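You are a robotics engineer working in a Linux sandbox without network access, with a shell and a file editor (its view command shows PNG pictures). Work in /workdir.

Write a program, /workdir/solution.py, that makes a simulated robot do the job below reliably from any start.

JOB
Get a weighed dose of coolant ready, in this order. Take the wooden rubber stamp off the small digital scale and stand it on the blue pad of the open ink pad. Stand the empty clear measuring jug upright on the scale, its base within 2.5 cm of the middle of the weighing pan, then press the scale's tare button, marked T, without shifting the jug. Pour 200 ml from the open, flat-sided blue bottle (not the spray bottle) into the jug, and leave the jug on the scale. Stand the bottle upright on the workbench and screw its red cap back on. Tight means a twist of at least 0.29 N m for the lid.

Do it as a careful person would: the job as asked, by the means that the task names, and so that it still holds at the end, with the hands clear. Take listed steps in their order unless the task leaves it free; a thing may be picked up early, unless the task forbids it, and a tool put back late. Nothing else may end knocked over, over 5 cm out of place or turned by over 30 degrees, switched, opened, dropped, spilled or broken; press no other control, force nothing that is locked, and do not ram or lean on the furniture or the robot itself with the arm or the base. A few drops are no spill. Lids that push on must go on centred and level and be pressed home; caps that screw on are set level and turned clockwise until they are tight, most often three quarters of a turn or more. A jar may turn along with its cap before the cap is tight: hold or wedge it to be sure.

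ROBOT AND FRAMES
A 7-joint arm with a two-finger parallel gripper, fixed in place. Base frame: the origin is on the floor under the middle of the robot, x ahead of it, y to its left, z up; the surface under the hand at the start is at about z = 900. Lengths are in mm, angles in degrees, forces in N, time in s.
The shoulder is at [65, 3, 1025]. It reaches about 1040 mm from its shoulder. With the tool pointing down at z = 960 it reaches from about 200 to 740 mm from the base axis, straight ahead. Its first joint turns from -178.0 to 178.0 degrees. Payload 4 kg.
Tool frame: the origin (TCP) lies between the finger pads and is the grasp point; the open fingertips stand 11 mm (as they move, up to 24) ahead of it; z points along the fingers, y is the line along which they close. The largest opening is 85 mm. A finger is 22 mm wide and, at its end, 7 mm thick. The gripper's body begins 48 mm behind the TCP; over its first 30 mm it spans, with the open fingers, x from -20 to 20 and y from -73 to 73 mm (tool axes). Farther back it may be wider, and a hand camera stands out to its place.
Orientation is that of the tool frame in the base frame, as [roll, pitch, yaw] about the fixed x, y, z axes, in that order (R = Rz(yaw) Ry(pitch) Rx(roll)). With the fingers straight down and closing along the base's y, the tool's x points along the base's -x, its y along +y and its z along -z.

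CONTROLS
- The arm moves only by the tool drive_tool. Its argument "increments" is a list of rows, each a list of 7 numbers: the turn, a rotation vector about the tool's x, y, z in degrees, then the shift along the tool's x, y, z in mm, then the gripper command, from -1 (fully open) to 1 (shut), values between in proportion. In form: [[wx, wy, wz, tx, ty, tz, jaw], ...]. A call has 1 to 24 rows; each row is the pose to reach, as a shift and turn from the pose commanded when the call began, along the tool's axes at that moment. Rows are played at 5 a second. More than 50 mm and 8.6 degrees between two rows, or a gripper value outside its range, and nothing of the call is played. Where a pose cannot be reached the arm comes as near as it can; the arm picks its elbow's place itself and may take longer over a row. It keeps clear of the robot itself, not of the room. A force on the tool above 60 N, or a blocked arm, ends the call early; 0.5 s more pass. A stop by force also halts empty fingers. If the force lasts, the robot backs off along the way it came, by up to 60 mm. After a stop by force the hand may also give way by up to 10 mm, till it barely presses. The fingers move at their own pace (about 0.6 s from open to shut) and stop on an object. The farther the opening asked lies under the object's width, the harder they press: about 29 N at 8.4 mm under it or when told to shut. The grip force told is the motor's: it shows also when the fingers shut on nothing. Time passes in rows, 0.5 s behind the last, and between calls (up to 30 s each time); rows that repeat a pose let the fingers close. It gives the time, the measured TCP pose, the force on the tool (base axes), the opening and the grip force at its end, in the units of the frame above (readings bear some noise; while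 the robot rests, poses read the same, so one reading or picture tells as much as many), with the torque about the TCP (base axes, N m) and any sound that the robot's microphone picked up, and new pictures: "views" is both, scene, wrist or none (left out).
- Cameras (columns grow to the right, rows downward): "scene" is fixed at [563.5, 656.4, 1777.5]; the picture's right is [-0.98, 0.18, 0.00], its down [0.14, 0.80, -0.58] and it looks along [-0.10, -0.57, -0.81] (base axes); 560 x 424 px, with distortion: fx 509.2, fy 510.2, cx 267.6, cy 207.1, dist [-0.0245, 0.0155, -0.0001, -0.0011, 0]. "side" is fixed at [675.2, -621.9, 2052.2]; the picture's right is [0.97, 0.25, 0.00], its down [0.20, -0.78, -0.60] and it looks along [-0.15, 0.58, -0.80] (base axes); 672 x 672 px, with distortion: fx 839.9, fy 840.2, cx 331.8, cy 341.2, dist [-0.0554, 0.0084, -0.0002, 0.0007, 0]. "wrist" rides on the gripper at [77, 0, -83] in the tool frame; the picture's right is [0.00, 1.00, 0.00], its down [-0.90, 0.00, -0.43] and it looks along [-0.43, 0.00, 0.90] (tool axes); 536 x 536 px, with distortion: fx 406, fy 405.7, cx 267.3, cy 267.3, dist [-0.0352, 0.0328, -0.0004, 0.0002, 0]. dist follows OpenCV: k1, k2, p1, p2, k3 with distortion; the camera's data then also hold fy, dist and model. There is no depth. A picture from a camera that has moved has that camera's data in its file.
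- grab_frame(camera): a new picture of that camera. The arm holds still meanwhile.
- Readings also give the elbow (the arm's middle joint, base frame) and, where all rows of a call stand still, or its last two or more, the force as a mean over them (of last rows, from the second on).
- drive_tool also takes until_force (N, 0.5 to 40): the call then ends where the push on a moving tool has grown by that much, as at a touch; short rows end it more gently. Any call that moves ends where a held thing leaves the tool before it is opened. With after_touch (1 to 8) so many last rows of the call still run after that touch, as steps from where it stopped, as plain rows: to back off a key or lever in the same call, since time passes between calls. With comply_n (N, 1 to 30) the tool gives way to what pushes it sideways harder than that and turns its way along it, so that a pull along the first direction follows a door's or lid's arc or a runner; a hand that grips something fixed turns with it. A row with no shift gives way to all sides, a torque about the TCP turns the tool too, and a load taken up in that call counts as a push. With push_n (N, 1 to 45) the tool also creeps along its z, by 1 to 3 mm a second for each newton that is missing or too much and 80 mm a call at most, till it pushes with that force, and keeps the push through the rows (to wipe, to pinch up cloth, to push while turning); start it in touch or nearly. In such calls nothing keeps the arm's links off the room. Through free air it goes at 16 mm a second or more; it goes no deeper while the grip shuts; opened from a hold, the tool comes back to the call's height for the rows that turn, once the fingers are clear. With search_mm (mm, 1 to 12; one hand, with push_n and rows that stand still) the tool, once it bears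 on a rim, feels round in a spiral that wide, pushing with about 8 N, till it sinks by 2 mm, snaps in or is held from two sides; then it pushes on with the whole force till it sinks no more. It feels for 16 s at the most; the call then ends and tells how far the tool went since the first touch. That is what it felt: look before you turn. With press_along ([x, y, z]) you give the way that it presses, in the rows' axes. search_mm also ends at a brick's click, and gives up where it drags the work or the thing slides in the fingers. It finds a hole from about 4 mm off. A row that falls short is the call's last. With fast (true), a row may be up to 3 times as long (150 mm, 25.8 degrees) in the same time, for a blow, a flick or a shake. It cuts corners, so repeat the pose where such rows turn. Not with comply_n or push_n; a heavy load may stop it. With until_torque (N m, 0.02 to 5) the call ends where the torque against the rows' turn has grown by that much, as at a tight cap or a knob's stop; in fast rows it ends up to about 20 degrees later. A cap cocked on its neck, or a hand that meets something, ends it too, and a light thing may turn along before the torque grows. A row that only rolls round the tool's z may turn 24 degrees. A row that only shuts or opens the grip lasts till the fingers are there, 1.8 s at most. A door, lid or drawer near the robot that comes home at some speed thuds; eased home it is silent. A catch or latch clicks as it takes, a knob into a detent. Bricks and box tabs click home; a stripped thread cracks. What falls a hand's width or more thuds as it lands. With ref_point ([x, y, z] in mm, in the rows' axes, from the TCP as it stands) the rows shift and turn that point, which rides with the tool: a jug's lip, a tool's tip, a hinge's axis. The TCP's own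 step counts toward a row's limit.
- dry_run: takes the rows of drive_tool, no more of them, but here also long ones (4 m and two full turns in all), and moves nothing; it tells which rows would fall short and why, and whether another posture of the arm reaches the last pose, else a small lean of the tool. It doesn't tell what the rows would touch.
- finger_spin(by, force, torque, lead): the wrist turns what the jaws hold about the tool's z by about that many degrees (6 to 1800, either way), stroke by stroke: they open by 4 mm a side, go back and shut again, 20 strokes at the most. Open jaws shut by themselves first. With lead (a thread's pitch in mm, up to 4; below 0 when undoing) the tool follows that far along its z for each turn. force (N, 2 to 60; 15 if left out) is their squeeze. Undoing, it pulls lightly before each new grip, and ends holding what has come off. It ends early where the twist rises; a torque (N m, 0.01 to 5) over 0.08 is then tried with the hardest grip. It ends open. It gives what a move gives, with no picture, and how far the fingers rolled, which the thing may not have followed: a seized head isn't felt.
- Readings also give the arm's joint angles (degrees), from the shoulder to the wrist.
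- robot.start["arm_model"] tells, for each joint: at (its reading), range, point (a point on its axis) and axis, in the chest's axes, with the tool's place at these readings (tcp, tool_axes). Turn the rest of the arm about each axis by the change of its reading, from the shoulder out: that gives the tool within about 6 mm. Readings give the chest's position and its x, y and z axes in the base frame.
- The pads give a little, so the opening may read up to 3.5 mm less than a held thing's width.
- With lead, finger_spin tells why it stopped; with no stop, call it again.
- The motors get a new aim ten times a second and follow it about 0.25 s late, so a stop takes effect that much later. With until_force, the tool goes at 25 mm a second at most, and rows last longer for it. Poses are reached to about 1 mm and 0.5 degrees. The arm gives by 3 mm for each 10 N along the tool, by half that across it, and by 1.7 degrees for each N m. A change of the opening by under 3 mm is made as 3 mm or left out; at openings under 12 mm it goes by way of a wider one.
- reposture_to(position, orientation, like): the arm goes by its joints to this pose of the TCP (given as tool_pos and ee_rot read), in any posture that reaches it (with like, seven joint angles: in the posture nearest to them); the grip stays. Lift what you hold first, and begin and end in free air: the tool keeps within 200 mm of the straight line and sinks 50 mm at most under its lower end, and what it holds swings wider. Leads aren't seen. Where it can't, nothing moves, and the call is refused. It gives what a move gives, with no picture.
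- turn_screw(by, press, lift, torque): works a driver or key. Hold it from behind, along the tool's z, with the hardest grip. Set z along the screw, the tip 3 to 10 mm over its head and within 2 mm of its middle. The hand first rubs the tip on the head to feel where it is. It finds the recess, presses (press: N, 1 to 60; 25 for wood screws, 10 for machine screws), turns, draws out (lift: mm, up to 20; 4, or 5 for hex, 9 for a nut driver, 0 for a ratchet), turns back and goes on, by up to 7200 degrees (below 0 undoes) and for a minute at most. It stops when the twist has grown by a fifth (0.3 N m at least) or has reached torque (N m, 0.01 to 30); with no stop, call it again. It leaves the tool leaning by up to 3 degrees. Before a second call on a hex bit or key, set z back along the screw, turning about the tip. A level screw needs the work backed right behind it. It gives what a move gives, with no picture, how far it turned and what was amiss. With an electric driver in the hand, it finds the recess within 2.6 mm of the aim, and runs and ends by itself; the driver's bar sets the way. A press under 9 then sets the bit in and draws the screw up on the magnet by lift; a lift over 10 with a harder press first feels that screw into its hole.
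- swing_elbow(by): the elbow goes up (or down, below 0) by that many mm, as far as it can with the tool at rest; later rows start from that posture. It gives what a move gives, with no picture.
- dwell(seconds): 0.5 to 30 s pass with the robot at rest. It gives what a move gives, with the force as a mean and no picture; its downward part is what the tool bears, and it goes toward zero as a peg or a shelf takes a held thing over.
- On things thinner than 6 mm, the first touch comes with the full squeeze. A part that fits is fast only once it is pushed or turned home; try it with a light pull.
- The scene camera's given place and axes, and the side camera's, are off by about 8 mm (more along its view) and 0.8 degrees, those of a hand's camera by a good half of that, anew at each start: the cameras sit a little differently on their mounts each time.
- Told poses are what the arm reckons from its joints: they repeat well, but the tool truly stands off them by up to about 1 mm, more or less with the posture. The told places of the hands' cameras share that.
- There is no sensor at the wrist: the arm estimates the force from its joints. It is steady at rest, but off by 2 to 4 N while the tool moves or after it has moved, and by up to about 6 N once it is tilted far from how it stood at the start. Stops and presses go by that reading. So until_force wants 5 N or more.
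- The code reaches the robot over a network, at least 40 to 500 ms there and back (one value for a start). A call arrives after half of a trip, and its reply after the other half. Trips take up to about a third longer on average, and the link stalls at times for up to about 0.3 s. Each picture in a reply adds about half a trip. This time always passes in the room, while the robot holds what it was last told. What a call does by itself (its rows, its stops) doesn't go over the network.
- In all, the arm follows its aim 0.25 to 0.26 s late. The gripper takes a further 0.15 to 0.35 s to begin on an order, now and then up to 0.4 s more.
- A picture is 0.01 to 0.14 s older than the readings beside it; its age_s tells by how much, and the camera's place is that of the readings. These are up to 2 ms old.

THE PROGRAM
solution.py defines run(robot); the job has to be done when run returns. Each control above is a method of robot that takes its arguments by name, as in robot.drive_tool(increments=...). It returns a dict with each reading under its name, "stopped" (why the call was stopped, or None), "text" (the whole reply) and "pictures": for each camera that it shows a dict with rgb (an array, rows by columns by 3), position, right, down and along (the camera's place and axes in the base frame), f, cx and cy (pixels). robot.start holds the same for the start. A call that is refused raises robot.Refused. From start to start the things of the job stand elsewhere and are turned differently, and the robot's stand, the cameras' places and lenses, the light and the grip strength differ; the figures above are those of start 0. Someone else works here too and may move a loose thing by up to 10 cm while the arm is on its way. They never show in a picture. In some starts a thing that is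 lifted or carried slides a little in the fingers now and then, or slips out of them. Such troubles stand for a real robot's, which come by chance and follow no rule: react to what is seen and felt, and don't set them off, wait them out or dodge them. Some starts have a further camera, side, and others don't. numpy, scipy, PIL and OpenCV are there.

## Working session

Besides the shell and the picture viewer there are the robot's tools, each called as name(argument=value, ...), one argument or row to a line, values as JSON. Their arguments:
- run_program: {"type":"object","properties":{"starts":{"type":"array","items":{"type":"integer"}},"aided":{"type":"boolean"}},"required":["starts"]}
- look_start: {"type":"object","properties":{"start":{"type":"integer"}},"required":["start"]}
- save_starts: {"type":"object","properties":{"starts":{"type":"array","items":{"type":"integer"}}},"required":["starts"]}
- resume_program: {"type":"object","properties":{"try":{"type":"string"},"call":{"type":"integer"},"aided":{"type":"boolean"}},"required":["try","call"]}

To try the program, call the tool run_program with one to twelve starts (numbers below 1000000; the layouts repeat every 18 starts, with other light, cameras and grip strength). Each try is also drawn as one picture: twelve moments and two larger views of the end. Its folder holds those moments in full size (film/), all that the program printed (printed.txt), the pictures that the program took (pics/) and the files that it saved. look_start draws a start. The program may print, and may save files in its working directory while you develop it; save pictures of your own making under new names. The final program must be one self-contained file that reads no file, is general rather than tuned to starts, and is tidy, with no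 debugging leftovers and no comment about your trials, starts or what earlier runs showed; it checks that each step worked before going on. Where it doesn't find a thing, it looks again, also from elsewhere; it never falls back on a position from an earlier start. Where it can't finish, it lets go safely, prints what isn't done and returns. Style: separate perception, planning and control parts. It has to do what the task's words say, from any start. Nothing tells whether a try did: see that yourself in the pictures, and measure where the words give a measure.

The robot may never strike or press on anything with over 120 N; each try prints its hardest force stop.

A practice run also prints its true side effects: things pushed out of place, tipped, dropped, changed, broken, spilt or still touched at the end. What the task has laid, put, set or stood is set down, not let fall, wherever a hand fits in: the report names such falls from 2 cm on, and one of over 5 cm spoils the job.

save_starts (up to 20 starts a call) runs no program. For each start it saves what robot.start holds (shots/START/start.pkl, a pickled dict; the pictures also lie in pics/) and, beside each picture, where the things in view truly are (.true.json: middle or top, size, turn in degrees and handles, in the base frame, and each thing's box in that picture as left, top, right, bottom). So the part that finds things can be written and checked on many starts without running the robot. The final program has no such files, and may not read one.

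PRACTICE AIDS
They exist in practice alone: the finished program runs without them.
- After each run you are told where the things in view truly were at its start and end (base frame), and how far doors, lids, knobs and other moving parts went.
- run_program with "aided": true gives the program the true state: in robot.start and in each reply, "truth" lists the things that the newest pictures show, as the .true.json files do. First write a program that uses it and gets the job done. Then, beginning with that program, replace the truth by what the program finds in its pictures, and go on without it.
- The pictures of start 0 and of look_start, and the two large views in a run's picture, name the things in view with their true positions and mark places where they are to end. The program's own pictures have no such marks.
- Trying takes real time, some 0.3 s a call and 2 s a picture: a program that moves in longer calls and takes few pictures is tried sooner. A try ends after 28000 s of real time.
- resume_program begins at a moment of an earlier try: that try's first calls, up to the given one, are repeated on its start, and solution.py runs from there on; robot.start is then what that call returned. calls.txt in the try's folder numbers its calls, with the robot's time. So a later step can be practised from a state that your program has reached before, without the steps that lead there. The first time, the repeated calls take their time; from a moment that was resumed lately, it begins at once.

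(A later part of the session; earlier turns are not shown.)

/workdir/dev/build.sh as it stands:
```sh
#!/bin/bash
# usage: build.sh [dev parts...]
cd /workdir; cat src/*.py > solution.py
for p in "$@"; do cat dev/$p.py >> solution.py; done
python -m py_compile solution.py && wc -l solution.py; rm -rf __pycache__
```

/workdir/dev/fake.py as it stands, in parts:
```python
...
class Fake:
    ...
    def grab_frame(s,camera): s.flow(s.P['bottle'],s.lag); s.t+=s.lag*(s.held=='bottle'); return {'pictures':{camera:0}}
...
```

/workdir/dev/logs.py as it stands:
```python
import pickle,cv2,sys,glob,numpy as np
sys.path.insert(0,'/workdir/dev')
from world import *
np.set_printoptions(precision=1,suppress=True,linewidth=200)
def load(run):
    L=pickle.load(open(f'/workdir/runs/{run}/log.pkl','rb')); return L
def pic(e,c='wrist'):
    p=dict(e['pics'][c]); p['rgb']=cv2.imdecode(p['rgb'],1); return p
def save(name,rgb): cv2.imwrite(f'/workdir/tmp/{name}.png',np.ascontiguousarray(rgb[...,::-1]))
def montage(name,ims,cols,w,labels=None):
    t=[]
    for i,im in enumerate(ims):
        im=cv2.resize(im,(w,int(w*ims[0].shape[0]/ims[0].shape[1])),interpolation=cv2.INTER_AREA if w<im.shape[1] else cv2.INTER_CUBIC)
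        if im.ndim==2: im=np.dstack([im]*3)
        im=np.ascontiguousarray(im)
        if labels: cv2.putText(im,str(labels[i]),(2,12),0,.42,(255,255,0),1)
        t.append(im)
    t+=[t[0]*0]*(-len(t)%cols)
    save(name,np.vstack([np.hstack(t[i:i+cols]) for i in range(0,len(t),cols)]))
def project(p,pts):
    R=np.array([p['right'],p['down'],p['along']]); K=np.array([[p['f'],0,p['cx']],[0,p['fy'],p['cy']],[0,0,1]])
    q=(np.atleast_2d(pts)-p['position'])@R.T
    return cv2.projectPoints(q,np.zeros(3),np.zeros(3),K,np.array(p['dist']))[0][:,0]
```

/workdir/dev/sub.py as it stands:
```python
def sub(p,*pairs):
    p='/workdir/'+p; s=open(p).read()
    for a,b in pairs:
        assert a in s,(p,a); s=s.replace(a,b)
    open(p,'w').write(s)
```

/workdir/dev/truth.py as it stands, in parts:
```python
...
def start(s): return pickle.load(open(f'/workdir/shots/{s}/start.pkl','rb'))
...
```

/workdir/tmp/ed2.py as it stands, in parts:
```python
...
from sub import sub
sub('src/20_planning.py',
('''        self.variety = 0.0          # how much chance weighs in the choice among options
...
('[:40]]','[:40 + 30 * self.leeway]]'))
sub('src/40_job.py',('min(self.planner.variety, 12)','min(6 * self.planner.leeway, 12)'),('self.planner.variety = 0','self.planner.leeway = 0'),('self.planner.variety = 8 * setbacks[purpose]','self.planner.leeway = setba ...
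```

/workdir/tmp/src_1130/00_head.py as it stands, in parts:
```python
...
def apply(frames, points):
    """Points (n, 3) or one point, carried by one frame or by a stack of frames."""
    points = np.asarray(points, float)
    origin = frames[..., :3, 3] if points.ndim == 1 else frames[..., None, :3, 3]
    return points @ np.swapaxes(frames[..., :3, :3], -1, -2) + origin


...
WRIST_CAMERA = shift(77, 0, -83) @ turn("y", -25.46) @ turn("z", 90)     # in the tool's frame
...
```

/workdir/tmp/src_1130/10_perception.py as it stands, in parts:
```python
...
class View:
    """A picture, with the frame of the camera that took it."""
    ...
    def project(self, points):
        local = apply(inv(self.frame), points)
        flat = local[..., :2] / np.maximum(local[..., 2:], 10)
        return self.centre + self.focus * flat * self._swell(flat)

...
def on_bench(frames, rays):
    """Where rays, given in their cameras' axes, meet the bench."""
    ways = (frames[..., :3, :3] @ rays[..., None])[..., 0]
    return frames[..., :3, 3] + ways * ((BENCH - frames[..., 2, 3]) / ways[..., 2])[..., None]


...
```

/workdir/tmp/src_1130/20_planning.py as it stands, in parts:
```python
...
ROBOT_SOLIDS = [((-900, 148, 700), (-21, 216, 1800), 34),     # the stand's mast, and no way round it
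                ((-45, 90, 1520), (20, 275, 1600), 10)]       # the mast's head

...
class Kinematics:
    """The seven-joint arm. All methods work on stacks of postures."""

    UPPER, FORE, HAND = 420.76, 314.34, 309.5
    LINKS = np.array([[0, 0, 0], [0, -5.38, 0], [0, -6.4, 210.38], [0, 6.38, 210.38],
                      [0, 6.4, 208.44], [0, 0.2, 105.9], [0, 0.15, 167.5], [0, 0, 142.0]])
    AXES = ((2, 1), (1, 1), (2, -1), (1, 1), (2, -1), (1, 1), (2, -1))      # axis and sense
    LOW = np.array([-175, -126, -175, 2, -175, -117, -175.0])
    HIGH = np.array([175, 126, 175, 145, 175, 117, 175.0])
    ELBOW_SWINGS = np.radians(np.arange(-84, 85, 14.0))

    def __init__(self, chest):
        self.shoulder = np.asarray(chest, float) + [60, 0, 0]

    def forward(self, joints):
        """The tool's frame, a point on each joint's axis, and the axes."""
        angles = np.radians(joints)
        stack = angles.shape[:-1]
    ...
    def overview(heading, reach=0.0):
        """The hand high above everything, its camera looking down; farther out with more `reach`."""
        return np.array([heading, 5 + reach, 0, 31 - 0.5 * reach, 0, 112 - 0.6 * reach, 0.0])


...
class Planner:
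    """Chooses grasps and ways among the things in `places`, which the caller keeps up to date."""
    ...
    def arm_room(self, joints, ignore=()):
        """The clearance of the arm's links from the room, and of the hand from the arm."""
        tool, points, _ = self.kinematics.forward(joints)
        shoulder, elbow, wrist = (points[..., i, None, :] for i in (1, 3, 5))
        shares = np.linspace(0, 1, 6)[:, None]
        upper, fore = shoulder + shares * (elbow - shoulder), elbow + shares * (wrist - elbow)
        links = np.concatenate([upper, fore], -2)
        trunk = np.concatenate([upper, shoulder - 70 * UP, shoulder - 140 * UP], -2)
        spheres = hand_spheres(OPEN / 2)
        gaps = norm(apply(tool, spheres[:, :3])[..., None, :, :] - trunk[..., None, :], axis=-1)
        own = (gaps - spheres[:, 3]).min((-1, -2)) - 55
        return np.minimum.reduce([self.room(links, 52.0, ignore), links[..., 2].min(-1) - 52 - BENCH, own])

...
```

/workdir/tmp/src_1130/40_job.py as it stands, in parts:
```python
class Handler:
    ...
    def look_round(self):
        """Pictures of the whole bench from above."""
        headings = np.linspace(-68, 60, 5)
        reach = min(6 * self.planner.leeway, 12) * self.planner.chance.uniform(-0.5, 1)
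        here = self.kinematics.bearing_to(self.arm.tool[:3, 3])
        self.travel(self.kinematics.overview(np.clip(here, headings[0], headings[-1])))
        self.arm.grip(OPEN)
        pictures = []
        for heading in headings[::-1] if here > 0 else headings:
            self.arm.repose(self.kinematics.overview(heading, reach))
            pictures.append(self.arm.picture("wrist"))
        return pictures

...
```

```bash
cd /workdir && cat > tmp/e1.py <<'EOF'
import sys; sys.path.insert(0,'dev')
from sub import sub
sub('src/20_planning.py',
('''                ((-45, 90, 1520), (20, 275, 1600), 10)]       # the mast's head''',
 '''                ((-180, 56, 1480), (64, 300, 1600), 122)]     # the mast's head, however it is turned'''),
('''        """The hand high above everything, its camera looking down; farther out with more `reach`."""
        return np.array([heading, 5 + reach, 0, 31 - 0.5 * reach, 0, 112 - 0.6 * reach, 0.0])''',
 '''        """The camera high above everything, the elbow off the mast; farther out with more `reach`."""
        elbow = min(heading, 0.3 * heading)
        return np.array([elbow, 5 + reach, elbow - heading, 31 - 0.5 * reach, 0, 112 - 0.6 * reach, 0.0])'''),
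('''        tool, points, _ = self.kinematics.forward(joints)
        shoulder, elbow''','''        tool, points, axes = self.kinematics.forward(joints)
        shoulder, elbow'''),
('''        links = np.concatenate([upper, fore], -2)''','''        links = np.concatenate([upper, fore, elbow + [[28], [-28]] * axes[..., 3, None, :]], -2)'''),
)
EOF
python tmp/e1.py && dev/build.sh && cat dev/fake.py && (time python dev/fake.py 0 1 2 3 4 5 6 7 8 > tmp/f1.txt 2>&1 & python dev/fake.py 9 10 11 12 13 14 15 16 17 > tmp/f2.txt 2>&1; wait); cat tmp/f1.txt tmp/f2.txt | cut -c1-200
```

```text
1923 solution.py
"""kinematic stand-in for the robot, to catch errors before a real try"""
import sys; sys.path.insert(0,'/workdir/dev')
from world import *; from truth import *
import os,time
ns=lib(); globals().update({k:v for k,v in ns.items() if k not in('start','truth')})
class Fake:
    class Refused(Exception): pass
    def __init__(s,n,P=None):
        st=start(n); s.K=Kinematics(st['chest position']); s.q=np.array(st['joint angles']); s.P=P or full(truth(n),ns); s.gap=85; s.held=None; s.t=0; s.start=s.rep(); s.start['pictures']={'wrist':0,'scene':0}; s.worst=(999,); s.g_=0; s.maxtilt=0; s.top={}; s.flips=0
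    def tool(s): return s.K.forward(s.q)[0]
    def rep(s,stopped=None):
        T=s.tool()
        if s.held: s.P[s.held]=T@s.g
        return {'tool_pos':T[:3,3],'ee_rot':Rotation.from_matrix(T[:3,:3]).as_euler('xyz',degrees=True),'joint angles':s.q,'finger_gap':s.gap,'finger_force':29,'wrist_force':[0,0,0],'moment':[0,0,0.4],'clock':s.t,'stopped':stopped,'text':stopped or '','chest position':[0,0,1024.8]}
    def check(s,trace,what):
        pl=Planner(s.K,s.P); T=s.K.forward(trace)[0]
        if what=='repose':
            s.flips+=trace[0,5]*trace[-1,5]<0
            if s.held: s.top[s.held]=max(s.top.get(s.held,0),round((T@s.g)[:,2,3].max()-900))
            sp=laden_spheres(s.held,inv(s.g),s.gap) if s.held else hand_spheres(s.gap)
            a,b=pl.sweep(T,sp,(s.held,)),pl.arm_room(trace,(s.held,)); s.worst=min(s.worst,(round(a.min()),'hand',int(a.argmin()),round(s.t)),(round(b.min()),'arm',int(b.argmin()),round(s.t)))
    def flow(s,f,dt): s.g_+=dt*12.3*max(tilt_of(f)-s.onset-s.g_/23,0)**.75
    onset=69.5; lag=.6
    def grab_frame(s,camera): s.flow(s.P['bottle'],s.lag); s.t+=s.lag*(s.held=='bottle'); return {'pictures':{camera:0}}
    def dwell(s,seconds): s.t+=seconds; return s.rep()
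    def reposture_to(s,position,orientation,like):
        if os.environ.get('V'): print('   ',round(s.t),np.round(like),np.round(position))
        s.check(np.linspace(s.q,like,30),'repose'); s.t+=np.abs(s.q-like).max()/20+1; s.q=np.array(like); return s.rep()
    def drive_tool(s,increments,**kw):
        R=np.array(increments); assert 1<=len(R)<=24
        T=s.tool(); path=np.array([T@nudge([*r[3:6],*r[:3]]) for r in R]); stop=None
        for a,b,r in zip([T,*path],path,R):
            d,an=apart(a,b); assert d<=50 and an<=(8.6 if np.abs(r[[0,1,3,4,5]]).max()>0 else 24),(d,an)
        if 'until_force' in kw and R[0,6]>.4 and kw['until_force']!=9: path=path[:-5]; stop='touch'
        if 'until_torque' in kw: stop='torque'; path=path[:20 if len(path)>20 else 6]
        tr,k=s.K.track(s.q[None],np.concatenate([path,path[-1:]])); s.q=np.clip(tr[0,-1],s.K.LOW,s.K.HIGH); dt=.2*len(R)+.7; s.t+=dt
        if s.K.slack(tr).min()<0: print('   slack',s.K.slack(tr).min().round(1),tr[0,s.K.slack(tr).argmin()].round(),round(s.t))
        want=(1-R[-1,6])*42.5
        if s.held=='bottle':
            s.rep(); s.maxtilt=max(s.maxtilt,tilt_of(s.P['bottle']))
            for f in [T,*path]+[path[-1]]*3: s.flow(f@s.g,.2)
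        if want==0 and s.gap>0 and not s.held:
            s.gap=0; T=s.tool()
            for n in('stamp','jug','bottle','cap'):
                if Planner(s.K,{n:s.P[n]}).room(apply(T,[[0,0,12.]]),0)<6: s.held=n; s.g=inv(T)@s.P[n]; s.gap=57 if n=='bottle' and T[2,3]<1050 else dict(stamp=31.5,jug=7,bottle=34,cap=39.5)[n]
        elif want>0:
            if s.held and s.held!='cap':
                f=s.P[s.held]; s.P[s.held]=at_height(f,min((900,914,918),key=lambda z:abs(z-2-f[2,3])))
            s.held=None; s.gap=want
        return s.rep(stop)
class V:
    def covers(s,f): return False
class B:
    def bare(s,p,r,known):
        x,y,_=(apply(inv(F.P['folder']),p)+[-138,490,0]).T; return (x-r>-147)&(y-r>-170)
class FakeEyes:
    bench=B(); mount=np.eye(4)
    def hand_view(s,*a): return V()
    def jug_has_moved(s,*a): return False
    def has_moved(s,*a): return False
    def find_all(s): return dict(F.P)
    def calibrate(s,v): return True
    def fit(s,name,v,guess):
        f=F.P[name]; return f@turn('z',180) if name in('stamp','bottle') and apart(f,guess)[1]>90 else f
    def find(s,name,*a): return F.P[name]
    def held_cap(s,*a): return F.P['cap']
    def holds_bottle(s,*a): return True
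class FakeDisplay:
    def read(*a): return round(F.g_)
ns['Eyes']=FakeEyes; ns['Display']=FakeDisplay
def go(n,P=None):
    global F
    F=Fake(n,P); t=time.time(); notes=[]
    rs=Job.restand; po=Planner.pour
    def a(self,n,p): notes.append('restand '+n); rs(self,n,p)
    def b(self,q):
        p=po(self,q)
        if p: notes.append((int(p.arc.swings[4,1]),int(p.last_tilt)))
        return p
    Job.restand=a; Planner.pour=b
    try: ns['run'](F)
    finally: Job.restand=rs; Planner.pour=po
    print('==',n,'time',round(F.t),'worst',F.worst,notes,F.top,F.flips,'cpu',round(time.time()-t),flush=True)
if __name__=='__main__':
    for n in [int(a) for a in sys.argv[1:]] or range(18): go(n)
The scale shows 204 g.
== 0 time 349 worst (18, 'arm', 0, 96) ['restand bottle', (13, 95)] {'bottle': 110, 'cap': 299} 0 cpu 6
The scale shows 204 g.
== 1 time 355 worst (19, 'arm', 4, 39) ['restand bottle', (13, 95)] {'bottle': 110, 'cap': 375} 0 cpu 2
The scale shows 204 g.
== 2 time 331 worst (20, 'arm', 16, 22) [(13, 95)] {'bottle': 110, 'cap': 300} 0 cpu 3
The scale shows 204 g.
== 3 time 363 worst (-10, 'arm', 0, 0) ['restand bottle', (-13, 95)] {'bottle': 311, 'cap': 306} 0 cpu 8
The scale shows 204 g.
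== 4 time 358 worst (20, 'arm', 9, 23) ['restand bottle', (13, 89)] {'bottle': 249, 'cap': 308} 0 cpu 2
The scale shows 204 g.
== 5 time 386 worst (17, 'arm', 0, 40) ['restand bottle', (13, 86)] {'bottle': 181, 'cap': 300} 0 cpu 10
The scale shows 204 g.
== 6 time 364 worst (17, 'arm', 0, 0) ['restand bottle', (13, 89)] {'bottle': 228, 'cap': 302} 0 cpu 2
The scale shows 204 g.
== 7 time 366 worst (18, 'arm', 0, 281) ['restand bottle', (-13, 95)] {'bottle': 221, 'cap': 294} 0 cpu 8
The scale shows 204 g.
== 8 time 361 worst (18, 'arm', 13, 25) ['restand bottle', (13, 89)] {'bottle': 229, 'cap': 513} 0 cpu 4
The scale shows 204 g.
== 9 time 348 worst (-27, 'arm', 0, 0) ['restand bottle', (13, 95)] {'bottle': 110, 'cap': 303} 0 cpu 4
The scale shows 204 g.
== 10 time 364 worst (18, 'arm', 0, 104) ['restand bottle', (13, 95)] {'bottle': 110, 'cap': 318} 0 cpu 11
The scale shows 204 g.
== 11 time 359 worst (20, 'arm', 9, 26) ['restand bottle', (13, 89)] {'bottle': 212, 'cap': 296} 0 cpu 5
Setback: there is no room to take the bottle.
Setback: there is no room to take the bottle.
The scale shows 204 g.
== 12 time 421 worst (21, 'arm', 7, 34) ['restand bottle', 'restand bottle', 'restand bottle', (13, 89)] {'bottle': 350, 'cap': 281} 0 cpu 75
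Setback: there is no room to take the bottle.
The scale shows 204 g.
== 13 time 374 worst (17, 'arm', 0, 28) ['restand bottle', (-13, 95)] {'bottle': 298, 'cap': 305} 0 cpu 12
The scale shows 204 g.
== 14 time 370 worst (21, 'arm', 22, 26) ['restand bottle', (13, 86)] {'bottle': 229, 'cap': 313} 0 cpu 7
The scale shows 204 g.
== 15 time 354 worst (20, 'arm', 19, 26) ['restand bottle', (13, 92)] {'bottle': 168, 'cap': 349} 0 cpu 6
The scale shows 204 g.
== 16 time 364 worst (19, 'arm', 16, 23) ['restand bottle', (13, 95)] {'bottle': 110, 'cap': 294} 0 cpu 3
The scale shows 204 g.
== 17 time 371 worst (20, 'arm', 19, 21) ['restand bottle', (13, 92)] {'bottle': 189, 'cap': 299} 0 cpu 6
real	0m45.533s
user	0m41.800s
sys	0m1.436s
```

```bash
cd /workdir && cat > tmp/t95.py <<'EOF'
import sys; sys.path.insert(0,'/workdir/tmp')
from t70 import *
ims=[]
for run in ['020_start33','019_start28','028_start61']:
    L=load(run); e=L[0]
    p=pic(e,'side'); v=View(p); im=cv2.resize(p['rgb'],None,None,2,2)
    K=Kinematics(e['rep']['chest position']); t,P,A=K.forward(np.array(e['rep']['joint angles']))
    up=np.linspace(P[1],P[3],6)+np.outer([0,0,0,0,-25,-28],A[3]); fo=np.linspace(P[3],P[5],6)+np.outer([28,28,18,0,0,0],A[3])
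    for q in [*up[3:],*fo]: cv2.circle(im,tuple(np.int32(2*v.project(q[None])[0]+.5)),int(2*52*v.focus[0]/apply(inv(v.frame),q)[2]),(255,0,0),1)
    c=2*v.project(P[3][None])[0]
    ims.append(cv2.getRectSubPix(im,(700,700),(c[0]-150,c[1])))
montage('m',ims,3,460)
EOF
python tmp/t95.py
```

```text
(no output)
```

View /workdir/tmp/m.png

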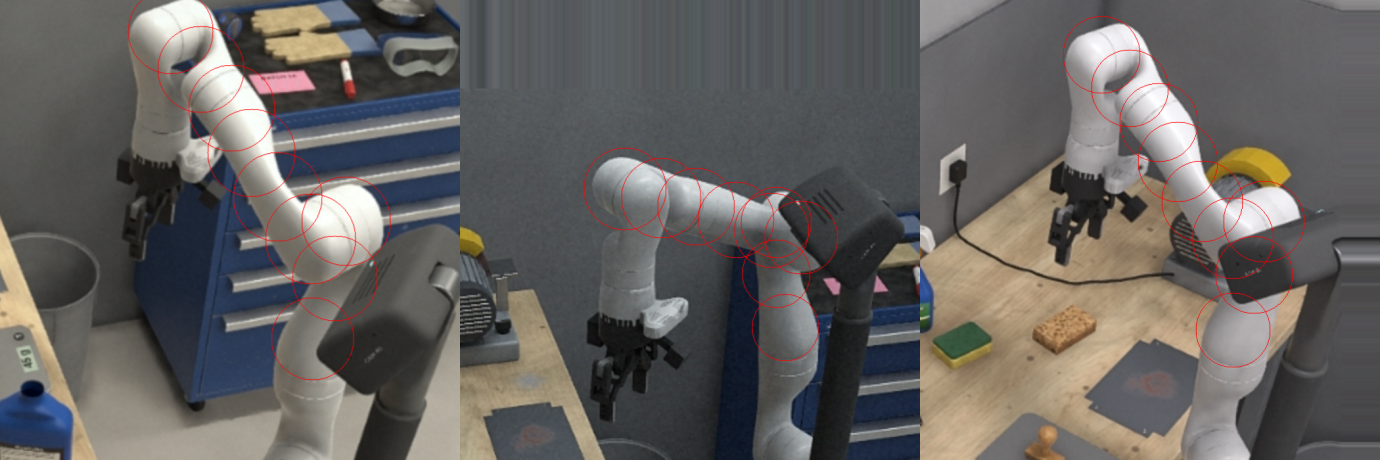

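```bash
cd /workdir && cat > tmp/e2.py <<'EOF'
import sys; sys.path.insert(0,'dev')
from sub import sub
sub('src/20_planning.py',
('''                ((-180, 56, 1480), (64, 300, 1600), 122)]     # the mast's head, however it is turned''',
 '''                ((-156, 80, 1480), (40, 276, 1515), 98),      # the mast's head, however it is turned
                ((-176, 60, 1515), (60, 296, 1600), 118)]'''),
('''        upper, fore = shoulder + shares * (elbow - shoulder), elbow + shares * (wrist - elbow)
        links = np.concatenate([upper, fore, elbow + [[28], [-28]] * axes[..., 3, None, :]], -2)''',
'''        upper, fore = shoulder + shares * (elbow - shoulder), elbow + shares * (wrist - elbow)
        links = np.concatenate([upper, fore], -2) + self.kinematics.CRANK[:, None] * axes[..., 3, None, :]'''),
('''    ELBOW_SWINGS = np''','''    CRANK = np.array([0, 0, 0, 0, -25, -28, 28, 28, 18, 0, 0, 0])       # the links lie side by side at the elbow
    ELBOW_SWINGS = np'''),
)
EOF
python tmp/e2.py && dev/build.sh && cat > dev/fakeall.sh <<'EOF'
#!/bin/bash
cd /workdir; (python dev/fake.py 0 1 2 3 4 5 6 7 8 > tmp/f1.txt 2>&1 & python dev/fake.py 9 10 11 12 13 14 15 16 17 > tmp/f2.txt 2>&1; wait); cat tmp/f1.txt tmp/f2.txt | grep -v "shows 20[0-9]" | cut -c1-200
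EOF
chmod +x dev/fakeall.sh; dev/fakeall.sh; python - <<'EOF'
import sys; sys.path.insert(0,'/workdir/tmp')
from t70 import *
K=Kinematics([0,0,1025]); P=Planner(K,{})
for q in ([68,8,12,42,0,114,69],[68,8,11,44,1,114,84],[71,8,6,59,-1,113,115],[85,11,0,55,0,114,95],[60,5,0,31,0,112,0],*[K.overview(h,r) for h in (-68,-30,0,28,60,85) for r in (0,-6,12)]): print(np.round(q),P.arm_room(np.array(q,float)).round())
EOF
```

```text
1925 solution.py
== 0 time 350 worst (19, 'arm', 0, 245) ['restand bottle', (13, 95)] {'bottle': 110, 'cap': 299} 0 cpu 2
== 1 time 353 worst (22, 'arm', 16, 22) ['restand bottle', (13, 95)] {'bottle': 110, 'cap': 375} 0 cpu 2
== 2 time 324 worst (19, 'arm', 1, 19) [(13, 95)] {'bottle': 110, 'cap': 300} 0 cpu 3
== 3 time 365 worst (-14, 'arm', 0, 0) ['restand bottle', (-13, 95)] {'bottle': 249, 'cap': 306} 0 cpu 8
== 4 time 356 worst (23, 'hand', 0, 228) ['restand bottle', (13, 89)] {'bottle': 249, 'cap': 308} 0 cpu 2
== 5 time 375 worst (18, 'arm', 10, 34) ['restand bottle', (13, 86)] {'bottle': 161, 'cap': 300} 0 cpu 8
== 6 time 362 worst (21, 'arm', 6, 22) ['restand bottle', (13, 89)] {'bottle': 228, 'cap': 302} 0 cpu 2
== 7 time 360 worst (24, 'hand', 0, 237) ['restand bottle', (-13, 95)] {'bottle': 284, 'cap': 294} 0 cpu 7
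== 8 time 360 worst (21, 'arm', 6, 23) ['restand bottle', (13, 89)] {'bottle': 229, 'cap': 513} 0 cpu 4
== 9 time 342 worst (-25, 'arm', 0, 0) ['restand bottle', (13, 95)] {'bottle': 110, 'cap': 303} 0 cpu 4
== 10 time 360 worst (20, 'arm', 29, 121) ['restand bottle', (13, 95)] {'bottle': 110, 'cap': 318} 0 cpu 7
== 11 time 358 worst (23, 'hand', 0, 230) ['restand bottle', (13, 89)] {'bottle': 212, 'cap': 296} 0 cpu 5
== 12 time 378 worst (22, 'arm', 18, 281) ['restand bottle', (13, 95)] {'bottle': 314, 'cap': 289} 0 cpu 19
== 13 time 376 worst (24, 'arm', 0, 274) ['restand bottle', (-13, 95)] {'bottle': 341, 'cap': 305} 0 cpu 9
== 14 time 372 worst (19, 'arm', 4, 242) ['restand bottle', (13, 89)] {'bottle': 212, 'cap': 303} 0 cpu 7
== 15 time 358 worst (23, 'hand', 0, 234) ['restand bottle', (13, 92)] {'bottle': 165, 'cap': 351} 0 cpu 6
== 16 time 346 worst (18, 'arm', 27, 39) ['restand bottle', (13, 95)] {'bottle': 110, 'cap': 294} 0 cpu 2
== 17 time 376 worst (23, 'hand', 0, 244) ['restand bottle', (13, 92)] {'bottle': 202, 'cap': 299} 0 cpu 6
[ 68   8  12  42   0 114  69] 3.0
[ 68   8  11  44   1 114  84] 4.0
[ 71   8   6  59  -1 113 115] 4.0
[ 85  11   0  55   0 114  95] -30.0
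[ 60   5   0  31   0 112   0] 2.0
[-68.   5.   0.  31.   0. 112.   0.] 73.0
[-68.  -1.   0.  34.   0. 116.   0.] 57.0
[-68.  17.   0.  25.   0. 105.   0.] 73.0
[-30.   5.   0.  31.   0. 112.   0.] 73.0
[-30.  -1.   0.  34.   0. 116.   0.] 53.0
[-30.  17.   0.  25.   0. 105.   0.] 73.0
[  0.   5.   0.  31.   0. 112.   0.] 72.0
[  0.  -1.   0.  34.   0. 116.   0.] 43.0
[  0.  17.   0.  25.   0. 105.   0.] 73.0
[  8.   5. -20.  31.   0. 112.   0.] 52.0
[  8.  -1. -20.  34.   0. 116.   0.] 22.0
[  8.  17. -20.  25.   0. 105.   0.] 73.0
[ 18.   5. -42.  31.   0. 112.   0.] 28.0
[ 18.  -1. -42.  34.   0. 116.   0.] 1.0
[ 18.  17. -42.  25.   0. 105.   0.] 73.0
[ 26.   5. -60.  31.   0. 112.   0.] 6.0
[ 26.  -1. -60.  34.   0. 116.   0.] -27.0
[ 26.  17. -60.  25.   0. 105.   0.] 71.0
```

```bash
cd /workdir && python - <<'EOF'
import sys; sys.path.insert(0,'/workdir/tmp')
from t70 import *
K=Kinematics([0,0,1025]); P=Planner(K,{})
for k in (0,0.15,0.3,0.45):
  for r in (0,2,4):
    o=[]
    for h in (28,60,85):
        q=np.array([k*h,5+r,k*h-h,31-.5*r,0,112-.6*r,0]); C=K.forward(q)[0]@WRIST_CAMERA
        o.append((int(P.arm_room(q)),int(C[2,3]),on_bench(C,np.array([[0,0,1.]]))[0,:2].round().tolist()))
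    print(k,r,o)
C=K.forward(np.array([60,5,0,31,0,112,0.]))[0]@WRIST_CAMERA; print(C[:3,3],on_bench(C,np.array([[0,0,1.]])))
EOF
cat > dev/peek.py <<'EOF'

def dev_run(robot):
    print(robot.start['text'][:900])
    r=robot.grab_frame(camera='scene'); print(REC.T.get('measuring jug'))
    r=robot.grab_frame(camera='wrist'); print(REC.T.get('measuring jug'))
EOF
dev/build.sh rec peek
```

```text
0 0 [(54, 1551, [478.0, 230.0]), (35, 1563, [286.0, 423.0]), (18, 1576, [80.0, 486.0])]
0 2 [(67, 1548, [497.0, 242.0]), (47, 1566, [296.0, 447.0]), (33, 1584, [78.0, 516.0])]
0 4 [(73, 1545, [516.0, 253.0]), (60, 1568, [307.0, 470.0]), (49, 1591, [76.0, 546.0])]
0.15 0 [(53, 1550, [479.0, 230.0]), (32, 1559, [288.0, 421.0]), (12, 1570, [83.0, 482.0])]
0.15 2 [(65, 1547, [498.0, 241.0]), (42, 1560, [298.0, 443.0]), (26, 1575, [81.0, 509.0])]
0.15 4 [(73, 1543, [517.0, 252.0]), (54, 1560, [308.0, 465.0]), (39, 1579, [80.0, 537.0])]
0.3 0 [(51, 1549, [480.0, 229.0]), (27, 1556, [289.0, 419.0]), (5, 1563, [86.0, 479.0])]
0.3 2 [(63, 1546, [498.0, 240.0]), (36, 1555, [299.0, 440.0]), (16, 1566, [85.0, 504.0])]
0.3 4 [(73, 1542, [517.0, 251.0]), (46, 1554, [310.0, 461.0]), (27, 1567, [85.0, 530.0])]
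0.45 0 [(50, 1548, [480.0, 228.0]), (23, 1552, [291.0, 417.0]), (-2, 1557, [90.0, 477.0])]
0.45 2 [(60, 1545, [499.0, 239.0]), (30, 1550, [301.0, 438.0]), (5, 1558, [89.0, 501.0])]
0.45 4 [(72, 1540, [518.0, 250.0]), (38, 1548, [312.0, 458.0]), (13, 1557, [90.0, 525.0])]
[ 262.2  352.9 1547.2] [[299.3 417.2 900. ]]
1980 solution.py
```

resume_program(
  try="032_start2025",
  call=45,
  aided=true,
)

```text
start 2025: the program ran to its end; ended at 116 s after 2 calls; force stops 0; side effects: jug is still touched; picture: runs/034_start2025/film.png
truly, at the start (base frame, mm): rubber stamp middle [378.0, 208.0, 957.0], turned 45.0 degrees; ink top [470.0, 430.0, 914.0], turned 20.0 degrees; measuring jug middle [310.0, 727.0, 972.0], turned 45.0 degrees; bench scale pan top [378.0, 208.0, 918.0], turned -45.0 degrees; bench scale tare button middle [343.0, 95.0, 919.0], slid to -0.0 (shut 0.0, open 2.0); coolant bottle middle [240.0, 286.0, 1011.0], turned 56.0 degrees; workbench top top [471.0, 372.0, 900.0], turned -45.0 degrees; lid middle [78.0, 389.0, 911.0], turned 45.0 degrees; folder bending handle middle [5.0, 528.0, 962.0], turned to -0.0 degrees (shut 0.0, open 100.0); folder clamp middle [153.0, 676.0, 1064.0], turned to 80.0 degrees (shut 0.0, open 80.0)
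truly, at the end (base frame, mm): rubber stamp middle [472.0, 432.0, 953.0], turned 19.0 degrees; ink top [470.0, 430.0, 914.0], turned 20.0 degrees; measuring jug middle [357.0, 704.0, 982.0], turned 45.0 degrees; bench scale pan top [378.0, 208.0, 918.0], turned -45.0 degrees; bench scale tare button middle [343.0, 95.0, 919.0], slid to -0.0 (shut 0.0, open 2.0); coolant bottle middle [240.0, 286.0, 1011.0], turned 56.0 degrees; workbench top top [471.0, 372.0, 900.0], turned -45.0 degrees; folder clamp middle [153.0, 676.0, 1064.0], turned to 80.0 degrees (shut 0.0, open 80.0); ink pad middle [458.0, 464.0, 908.0], turned 20.0 degrees; middle right parts cabinet drawer middle [218.0, 983.0, 1035.0], slid to 0.0 (shut 0.0, open 125.0); top right parts cabinet drawer middle [218.0, 983.0, 1132.0], slid to 0.0 (shut 0.0, open 125.0); bottom right parts cabinet drawer middle [218.0, 983.0, 938.0], slid to 0.0 (shut 0.0, open 125.0); folder bending handle middle [5.0, 528.0, 962.0], turned to -0.0 degrees (shut 0.0, open 100.0); lid middle [78.0, 389.0, 911.0], turned 45.0 degrees
truly, parts that move: bench scale tare button slides from 0 (shut) to 2 (open) mm: -0 at the start, -0 to -0 on the way, -0 at the end; folder bending handle turns from 0 (shut) to 100 (open) degrees: -0 at the start, -0 to -0 on the way, -0 at the end; folder clamp turns from 0 (shut) to 80 (open) degrees: 80 at the start, 80 to 80 on the way, 80 at the end; top right parts cabinet drawer slides from 0 (shut) to 125 (open) mm: 0 at the start, 0 to 0 on the way, 0 at the end; middle right parts cabinet drawer slides from 0 (shut) to 125 (open) mm: 0 at the start, 0 to 0 on the way, 0 at the end; bottom right parts cabinet drawer slides from 0 (shut) to 125 (open) mm: 0 at the start, 0 to 0 on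 the way, 0 at the end
clock: 114.9
tool_pos: [384.3, 649.6, 1045.0]
ee_rot: [-175.8, -24.3, 42.9]
wrist_force: [0.6, 1.0, -0.1]
moment: [-0.38, 0.07, 0.02]
finger_gap: 6.1
finger_force: 34.4
joint angles: [65.5, 42.8, -0.2, 48.6, 6.0, 64.7, -23.2]
elbow: [183.0, 258.0, 1333.9]
joints allow a turn about the tool's z of: [170.0, -210.0]
chest position: [-0.1, 0.1, 1025.0]
chest axes: [[1.0, 0.0, 0.0], [0.0, 1.0, 0.0], [0.0, 0.0, 1.0]]
{'name': 'measuring jug', 'centre': [358.0, 704.0, 982.0], 'size': [173.0, 120.0, 145.0], 'yaw': 45.0, 'tilt': 1, 'foot_top_z': [908.0, 1056.0], 'handles': [[414.0, 761.0, 990.0]]}
{'name': 'measuring jug', 'centre': [357.0, 704.0, 982.0], 'size': [173.0, 120.0, 145.0], 'yaw': 45.0, 'tilt': 1, 'foot_top_z': [908.0, 1056.0], 'handles': [[414.0, 761.0, 989.0]]}
calls 3 pictures 2 clock 114.9 real 4 cpu 1
```

resume_program(
  try="032_start2025",
  call=46,
  aided=true,
)

```text
start 2025: the program ran to its end; ended at 118 s after 2 calls; force stops 0; side effects: jug is still touched; picture: runs/035_start2025/film.png
truly, at the start (base frame, mm): rubber stamp middle [378.0, 208.0, 957.0], turned 45.0 degrees; ink top [470.0, 430.0, 914.0], turned 20.0 degrees; measuring jug middle [310.0, 727.0, 972.0], turned 45.0 degrees; bench scale pan top [378.0, 208.0, 918.0], turned -45.0 degrees; bench scale tare button middle [343.0, 95.0, 919.0], slid to -0.0 (shut 0.0, open 2.0); coolant bottle middle [240.0, 286.0, 1011.0], turned 56.0 degrees; workbench top top [471.0, 372.0, 900.0], turned -45.0 degrees; lid middle [78.0, 389.0, 911.0], turned 45.0 degrees; folder bending handle middle [5.0, 528.0, 962.0], turned to -0.0 degrees (shut 0.0, open 100.0); folder clamp middle [153.0, 676.0, 1064.0], turned to 80.0 degrees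 (shut 0.0, open 80.0)
truly, at the end (base frame, mm): rubber stamp middle [472.0, 432.0, 953.0], turned 19.0 degrees; ink top [470.0, 430.0, 914.0], turned 20.0 degrees; measuring jug middle [357.0, 704.0, 1082.0], turned 45.0 degrees; bench scale pan top [378.0, 208.0, 918.0], turned -45.0 degrees; bench scale tare button middle [343.0, 95.0, 919.0], slid to -0.0 (shut 0.0, open 2.0); coolant bottle middle [240.0, 286.0, 1011.0], turned 56.0 degrees; workbench top top [471.0, 372.0, 900.0], turned -45.0 degrees; folder clamp middle [153.0, 676.0, 1064.0], turned to 80.0 degrees (shut 0.0, open 80.0); ink pad middle [458.0, 464.0, 908.0], turned 20.0 degrees; top right parts cabinet drawer middle [218.0, 983.0, 1132.0], slid to 0.0 (shut 0.0, open 125.0); middle right parts cabinet drawer middle [218.0, 983.0, 1035.0], slid to 0.0 (shut 0.0, open 125.0); bottom right parts cabinet drawer middle [218.0, 983.0, 938.0], slid to 0.0 (shut 0.0, open 125.0); folder bending handle middle [5.0, 528.0, 962.0], turned to -0.0 degrees (shut 0.0, open 100.0)
truly, parts that move: bench scale tare button slides from 0 (shut) to 2 (open) mm: -0 at the start, -0 to -0 on the way, -0 at the end; folder bending handle turns from 0 (shut) to 100 (open) degrees: -0 at the start, -0 to -0 on the way, -0 at the end; folder clamp turns from 0 (shut) to 80 (open) degrees: 80 at the start, 80 to 80 on the way, 80 at the end; middle right parts cabinet drawer slides from 0 (shut) to 125 (open) mm: 0 at the start, 0 to 0 on the way, 0 at the end; top right parts cabinet drawer slides from 0 (shut) to 125 (open) mm: 0 at the start, 0 to 0 on the way, 0 at the end; bottom right parts cabinet drawer slides from 0 (shut) to 125 (open) mm: 0 at the start, 0 to 0 on the way, 0 at the end
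clock: 116.6
tool_pos: [383.9, 649.8, 1145.6]
ee_rot: [-175.8, -23.8, 42.9]
wrist_force: [1.2, 1.1, -1.1]
moment: [-0.27, 0.1, -0.07]
finger_gap: 6.1
finger_force: 34.4
joint angles: [65.5, 47.8, -0.2, 19.6, 5.2, 88.9, -20.8]
elbow: [194.0, 281.0, 1306.9]
joints allow a turn about the tool's z of: [160.0, -200.0]
chest position: [-0.1, 0.1, 1025.0]
chest axes: [[1.0, 0.0, 0.0], [0.0, 1.0, 0.0], [0.0, 0.0, 1.0]]
{'name': 'measuring jug', 'centre': [357.0, 704.0, 1082.0], 'size': [173.0, 120.0, 145.0], 'yaw': 45.0, 'tilt': 1, 'foot_top_z': [1009.0, 1156.0], 'handles': [[414.0, 761.0, 1089.0]]}
{'name': 'measuring jug', 'centre': [357.0, 704.0, 1082.0], 'size': [173.0, 120.0, 145.0], 'yaw': 45.0, 'tilt': 1, 'foot_top_z': [1009.0, 1156.0], 'handles': [[414.0, 761.0, 1090.0]]}
calls 3 pictures 2 clock 116.6 real 3 cpu 1
```

```bash
cd /workdir && python - <<'EOF'
import sys; sys.path.insert(0,'dev')
from sub import sub
sub('src/20_planning.py',
('''        elbow = min(heading, 0.3 * heading)
        return np.array([elbow, 5 + reach, elbow - heading, 31 - 0.5 * reach, 0, 112 - 0.6 * reach, 0.0])''',
'''        return np.array([min(heading, 0), 5 + reach, min(-heading, 0), 31 - 0.5 * reach, 0, 112 - 0.6 * reach, 0.0])'''))
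sub('src/40_job.py',("self.planner.chance.uniform(-0.5, 1)","self.planner.chance.random()"))
EOF
grep -n "left the tool" runs/*/trace.txt | cut -c1-170; echo; grep -l "not in the fingers\|left the tool" runs/*/printed.txt; echo; grep -l "The scale shows\|calls 2[0-9][0-9]" runs/*/printed.txt | wc -l
```

```text
runs/018_start14/trace.txt:18:17 dev_run/hold_still 466.9 drive_ p[433.0, -272.8, 1150.9] F[0.4, 2.6, 2.0] Mz0.06 gap 22.3/0.0 q[-37, 21, -2, 61, 1, 98, -26] ['stopped in
runs/018_start14/trace.txt:31:30 dev_run/rise_to/move/drive 484.4 drive_ p[427.4, -268.8, 1152.5] F[-0.7, 0.7, 0.7] Mz-0.11 gap 22.1/0.1 q[-35, 20, 2, 62, -1, 98, -29] ['
runs/019_start21/trace.txt:86:71 pour/restand_bottle/transfer/take/move/drive 138.9 drive_ p[415.5, 358.6, 1177.5] F[0.4, 0.4, 0.9] Mz0.03 gap 0.0/6.2 q[43, 18, -2, 62, -
runs/019_start21/trace.txt:245:215 tighten_cap/twist/hold_still 331.6 drive_ p[418.7, 354.4, 1152.5] F[-0.7, 0.9, -0.7] Mz-0.03 gap 21.1/0.2 q[35, 29, -20, 50, 10, 102, 5
runs/020_start29/trace.txt:220:191 tighten_cap/twist/hold_still 415.9 drive_ p[508.2, 108.9, 1150.7] F[-0.1, 0.6, -0.5] Mz-0.17 gap 21.2/0.1 q[3, 22, -18, 61, 6, 98, 110]
runs/021_start20/trace.txt:202:172 pour/take/move/drive 351.0 drive_ p[314.6, -197.7, 1115.6] F[0.4, 2.8, 0.1] Mz0.23 gap 0.0/31.7 q[55, 50, 76, 111, 34, 74, -113] ['stop
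runs/021_start20/trace.txt:204:174 recover/go_back/rise_to/move/drive 353.3 drive_ p[313.5, -198.5, 1163.0] F[-0.5, 2.0, -0.8] Mz0.14 gap 0.0/31.5 q[57, 45, 80, 108, 37, 
runs/021_start36/trace.txt:58:49 move_jug/restand/transfer/advance/move/drive 131.9 drive_ p[861.3, 246.8, 997.3] F[0.3, 3.4, -0.2] Mz-0.51 gap 0.0/19.9 q[11, 62, 28, 61,
runs/021_start36/trace.txt:266:232 pour/take/move/drive 519.4 drive_ p[481.3, 148.3, 1111.8] F[-2.5, -0.6, -2.3] Mz0.48 gap 36.4/27.8 q[64, 31, 5, 106, 70, 93, -138] ['st
runs/021_start37/trace.txt:301:264 recover/go_back/repose 542.5 repost p[370.1, 162.2, 1112.6] F[1.2, 0.3, 3.1] Mz0.01 gap 33.3/22.6 q[85, 24, 14, 111, 56, 96, -140] ['st
runs/021_start45/trace.txt:60:50 move_jug/restand/transfer/advance/move/drive 137.8 drive_ p[476.0, 708.4, 1042.5] F[-1.9, 3.8, 1.1] Mz0.02 gap 0.0/17.4 q[32, 58, -21, 60
runs/021_start45/trace.txt:241:203 pour/take/move/drive 457.5 drive_ p[290.5, 367.0, 1117.5] F[-4.2, 0.2, -2.4] Mz-0.06 gap 33.5/19.6 q[88, 27, -18, 114, 78, 100, -144] [
runs/022_start20/trace.txt:198:170 tighten_cap/twist/hold_still 363.5 drive_ p[291.4, -199.4, 1150.8] F[0.7, 0.4, 1.6] Mz-0.16 gap 14.8/0.0 q[-26, -2, 14, 89, 0, 92, 59] 
runs/022_start20/trace.txt:245:213 tighten_cap/twist/hold_still 446.3 drive_ p[300.2, -202.9, 1150.9] F[-1.2, -0.2, 2.7] Mz0.08 gap 14.0/0.0 q[-25, 0, 15, 88, 0, 93, 64] 
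runs/022_start20/trace.txt:279:244 tighten_cap/twist/hold_still 501.4 drive_ p[303.5, -203.6, 1150.8] F[-1.3, 0.0, 2.0] Mz-0.12 gap 14.0/0.2 q[-24, 0, 16, 87, 0, 93, 114]
runs/022_start36/trace.txt:36:32 move_stamp/transfer/advance/move/drive 98.6 drive_ p[678.0, 7.3, 1041.1] F[0.3, -1.2, -0.8] Mz0.0 gap 0.0/21.9 q[0, 35, -1, 59, 1, 74, 0]
runs/023_start36/trace.txt:67:53 dev_run/move_stamp/transfer/advance/move/drive 215.6 drive_ p[719.6, -3.0, 1041.5] F[-0.2, -0.1, -0.8] Mz0.0 gap 0.0/21.7 q[-7, 44, -22, 
runs/024_start36/trace.txt:1:0  519.4 start p[481.4, 148.3, 1111.7] F[-2.5, -0.6, -2.3] Mz0.48 gap 36.4/27.7 q[64, 31, 5, 106, 70, 93, -138] ['stopped in row 6: the held 
runs/025_start45/trace.txt:1:0  446.7 start p[289.6, 366.6, 1119.7] F[-5.1, 1.5, -2.1] Mz-0.3 gap 35.3/18.7 q[88, 27, -18, 114, 78, 100, -143] ['stopped in row 6: the hel
runs/027_start37/trace.txt:6:5 dev_run/recover/go_back/repose 540.6 repost p[371.1, 156.1, 1112.1] F[2.0, -0.8, 3.3] Mz-0.15 gap 34.7/23.3 q[86, 24, 17, 110, 54, 95, -138
runs/028_start50/trace.txt:265:228 tighten_cap/twist/hold_still 457.3 drive_ p[426.6, -271.3, 1150.8] F[0.8, -3.1, 1.3] Mz0.15 gap 17.9/0.2 q[-44, 20, -12, 63, 4, 97, 100
runs/028_start54/trace.txt:250:221 tighten_cap/twist/hold_still 385.5 drive_ p[458.0, 175.0, 1150.9] F[1.6, -0.4, 0.4] Mz0.16 gap 17.6/0.0 q[8, 18, -24, 67, 7, 96, 109] [
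runs/028_start57/trace.txt:106:88 pour/take/move/drive 226.2 drive_ p[401.9, 359.1, 1118.0] F[0.2, -1.9, -0.1] Mz0.33 gap 47.6/0.0 q[90, 24, 8, 119, 89, 77, -142] ['stopp
runs/030_start62/trace.txt:233:204 tighten_cap/twist/hold_still 390.1 drive_ p[505.3, 130.7, 1151.1] F[-0.3, -1.0, -0.2] Mz0.11 gap 17.6/0.0 q[6, 22, -18, 60, 7, 98, 110]
runs/030_start63/trace.txt:215:187 tighten_cap/twist/hold_still 352.3 drive_ p[288.6, 361.8, 1150.9] F[1.4, 0.7, 1.5] Mz-0.16 gap 9.6/0.0 q[41, 17, -26, 68, 8, 95, 108] [
runs/031_start67/trace.txt:303:276 tighten_cap/twist/roll 466.5 drive_ p[404.8, 377.2, 1151.0] F[0.0, -0.1, 1.3] Mz0.04 gap 17.6/0.1 q[31, 32, -39, 49, 21, 103, 152] ['st

runs/018_start14/printed.txt
runs/019_start21/printed.txt
runs/021_start20/printed.txt
runs/021_start36/printed.txt
runs/021_start37/printed.txt
runs/021_start45/printed.txt
runs/022_start20/printed.txt
runs/022_start36/printed.txt
runs/022_start45/printed.txt
runs/023_start36/printed.txt
runs/024_start36/printed.txt
runs/025_start45/printed.txt
runs/027_start37/printed.txt
runs/028_start57/printed.txt
runs/029_start2007/printed.txt
runs/032_start2025/printed.txt

89
```

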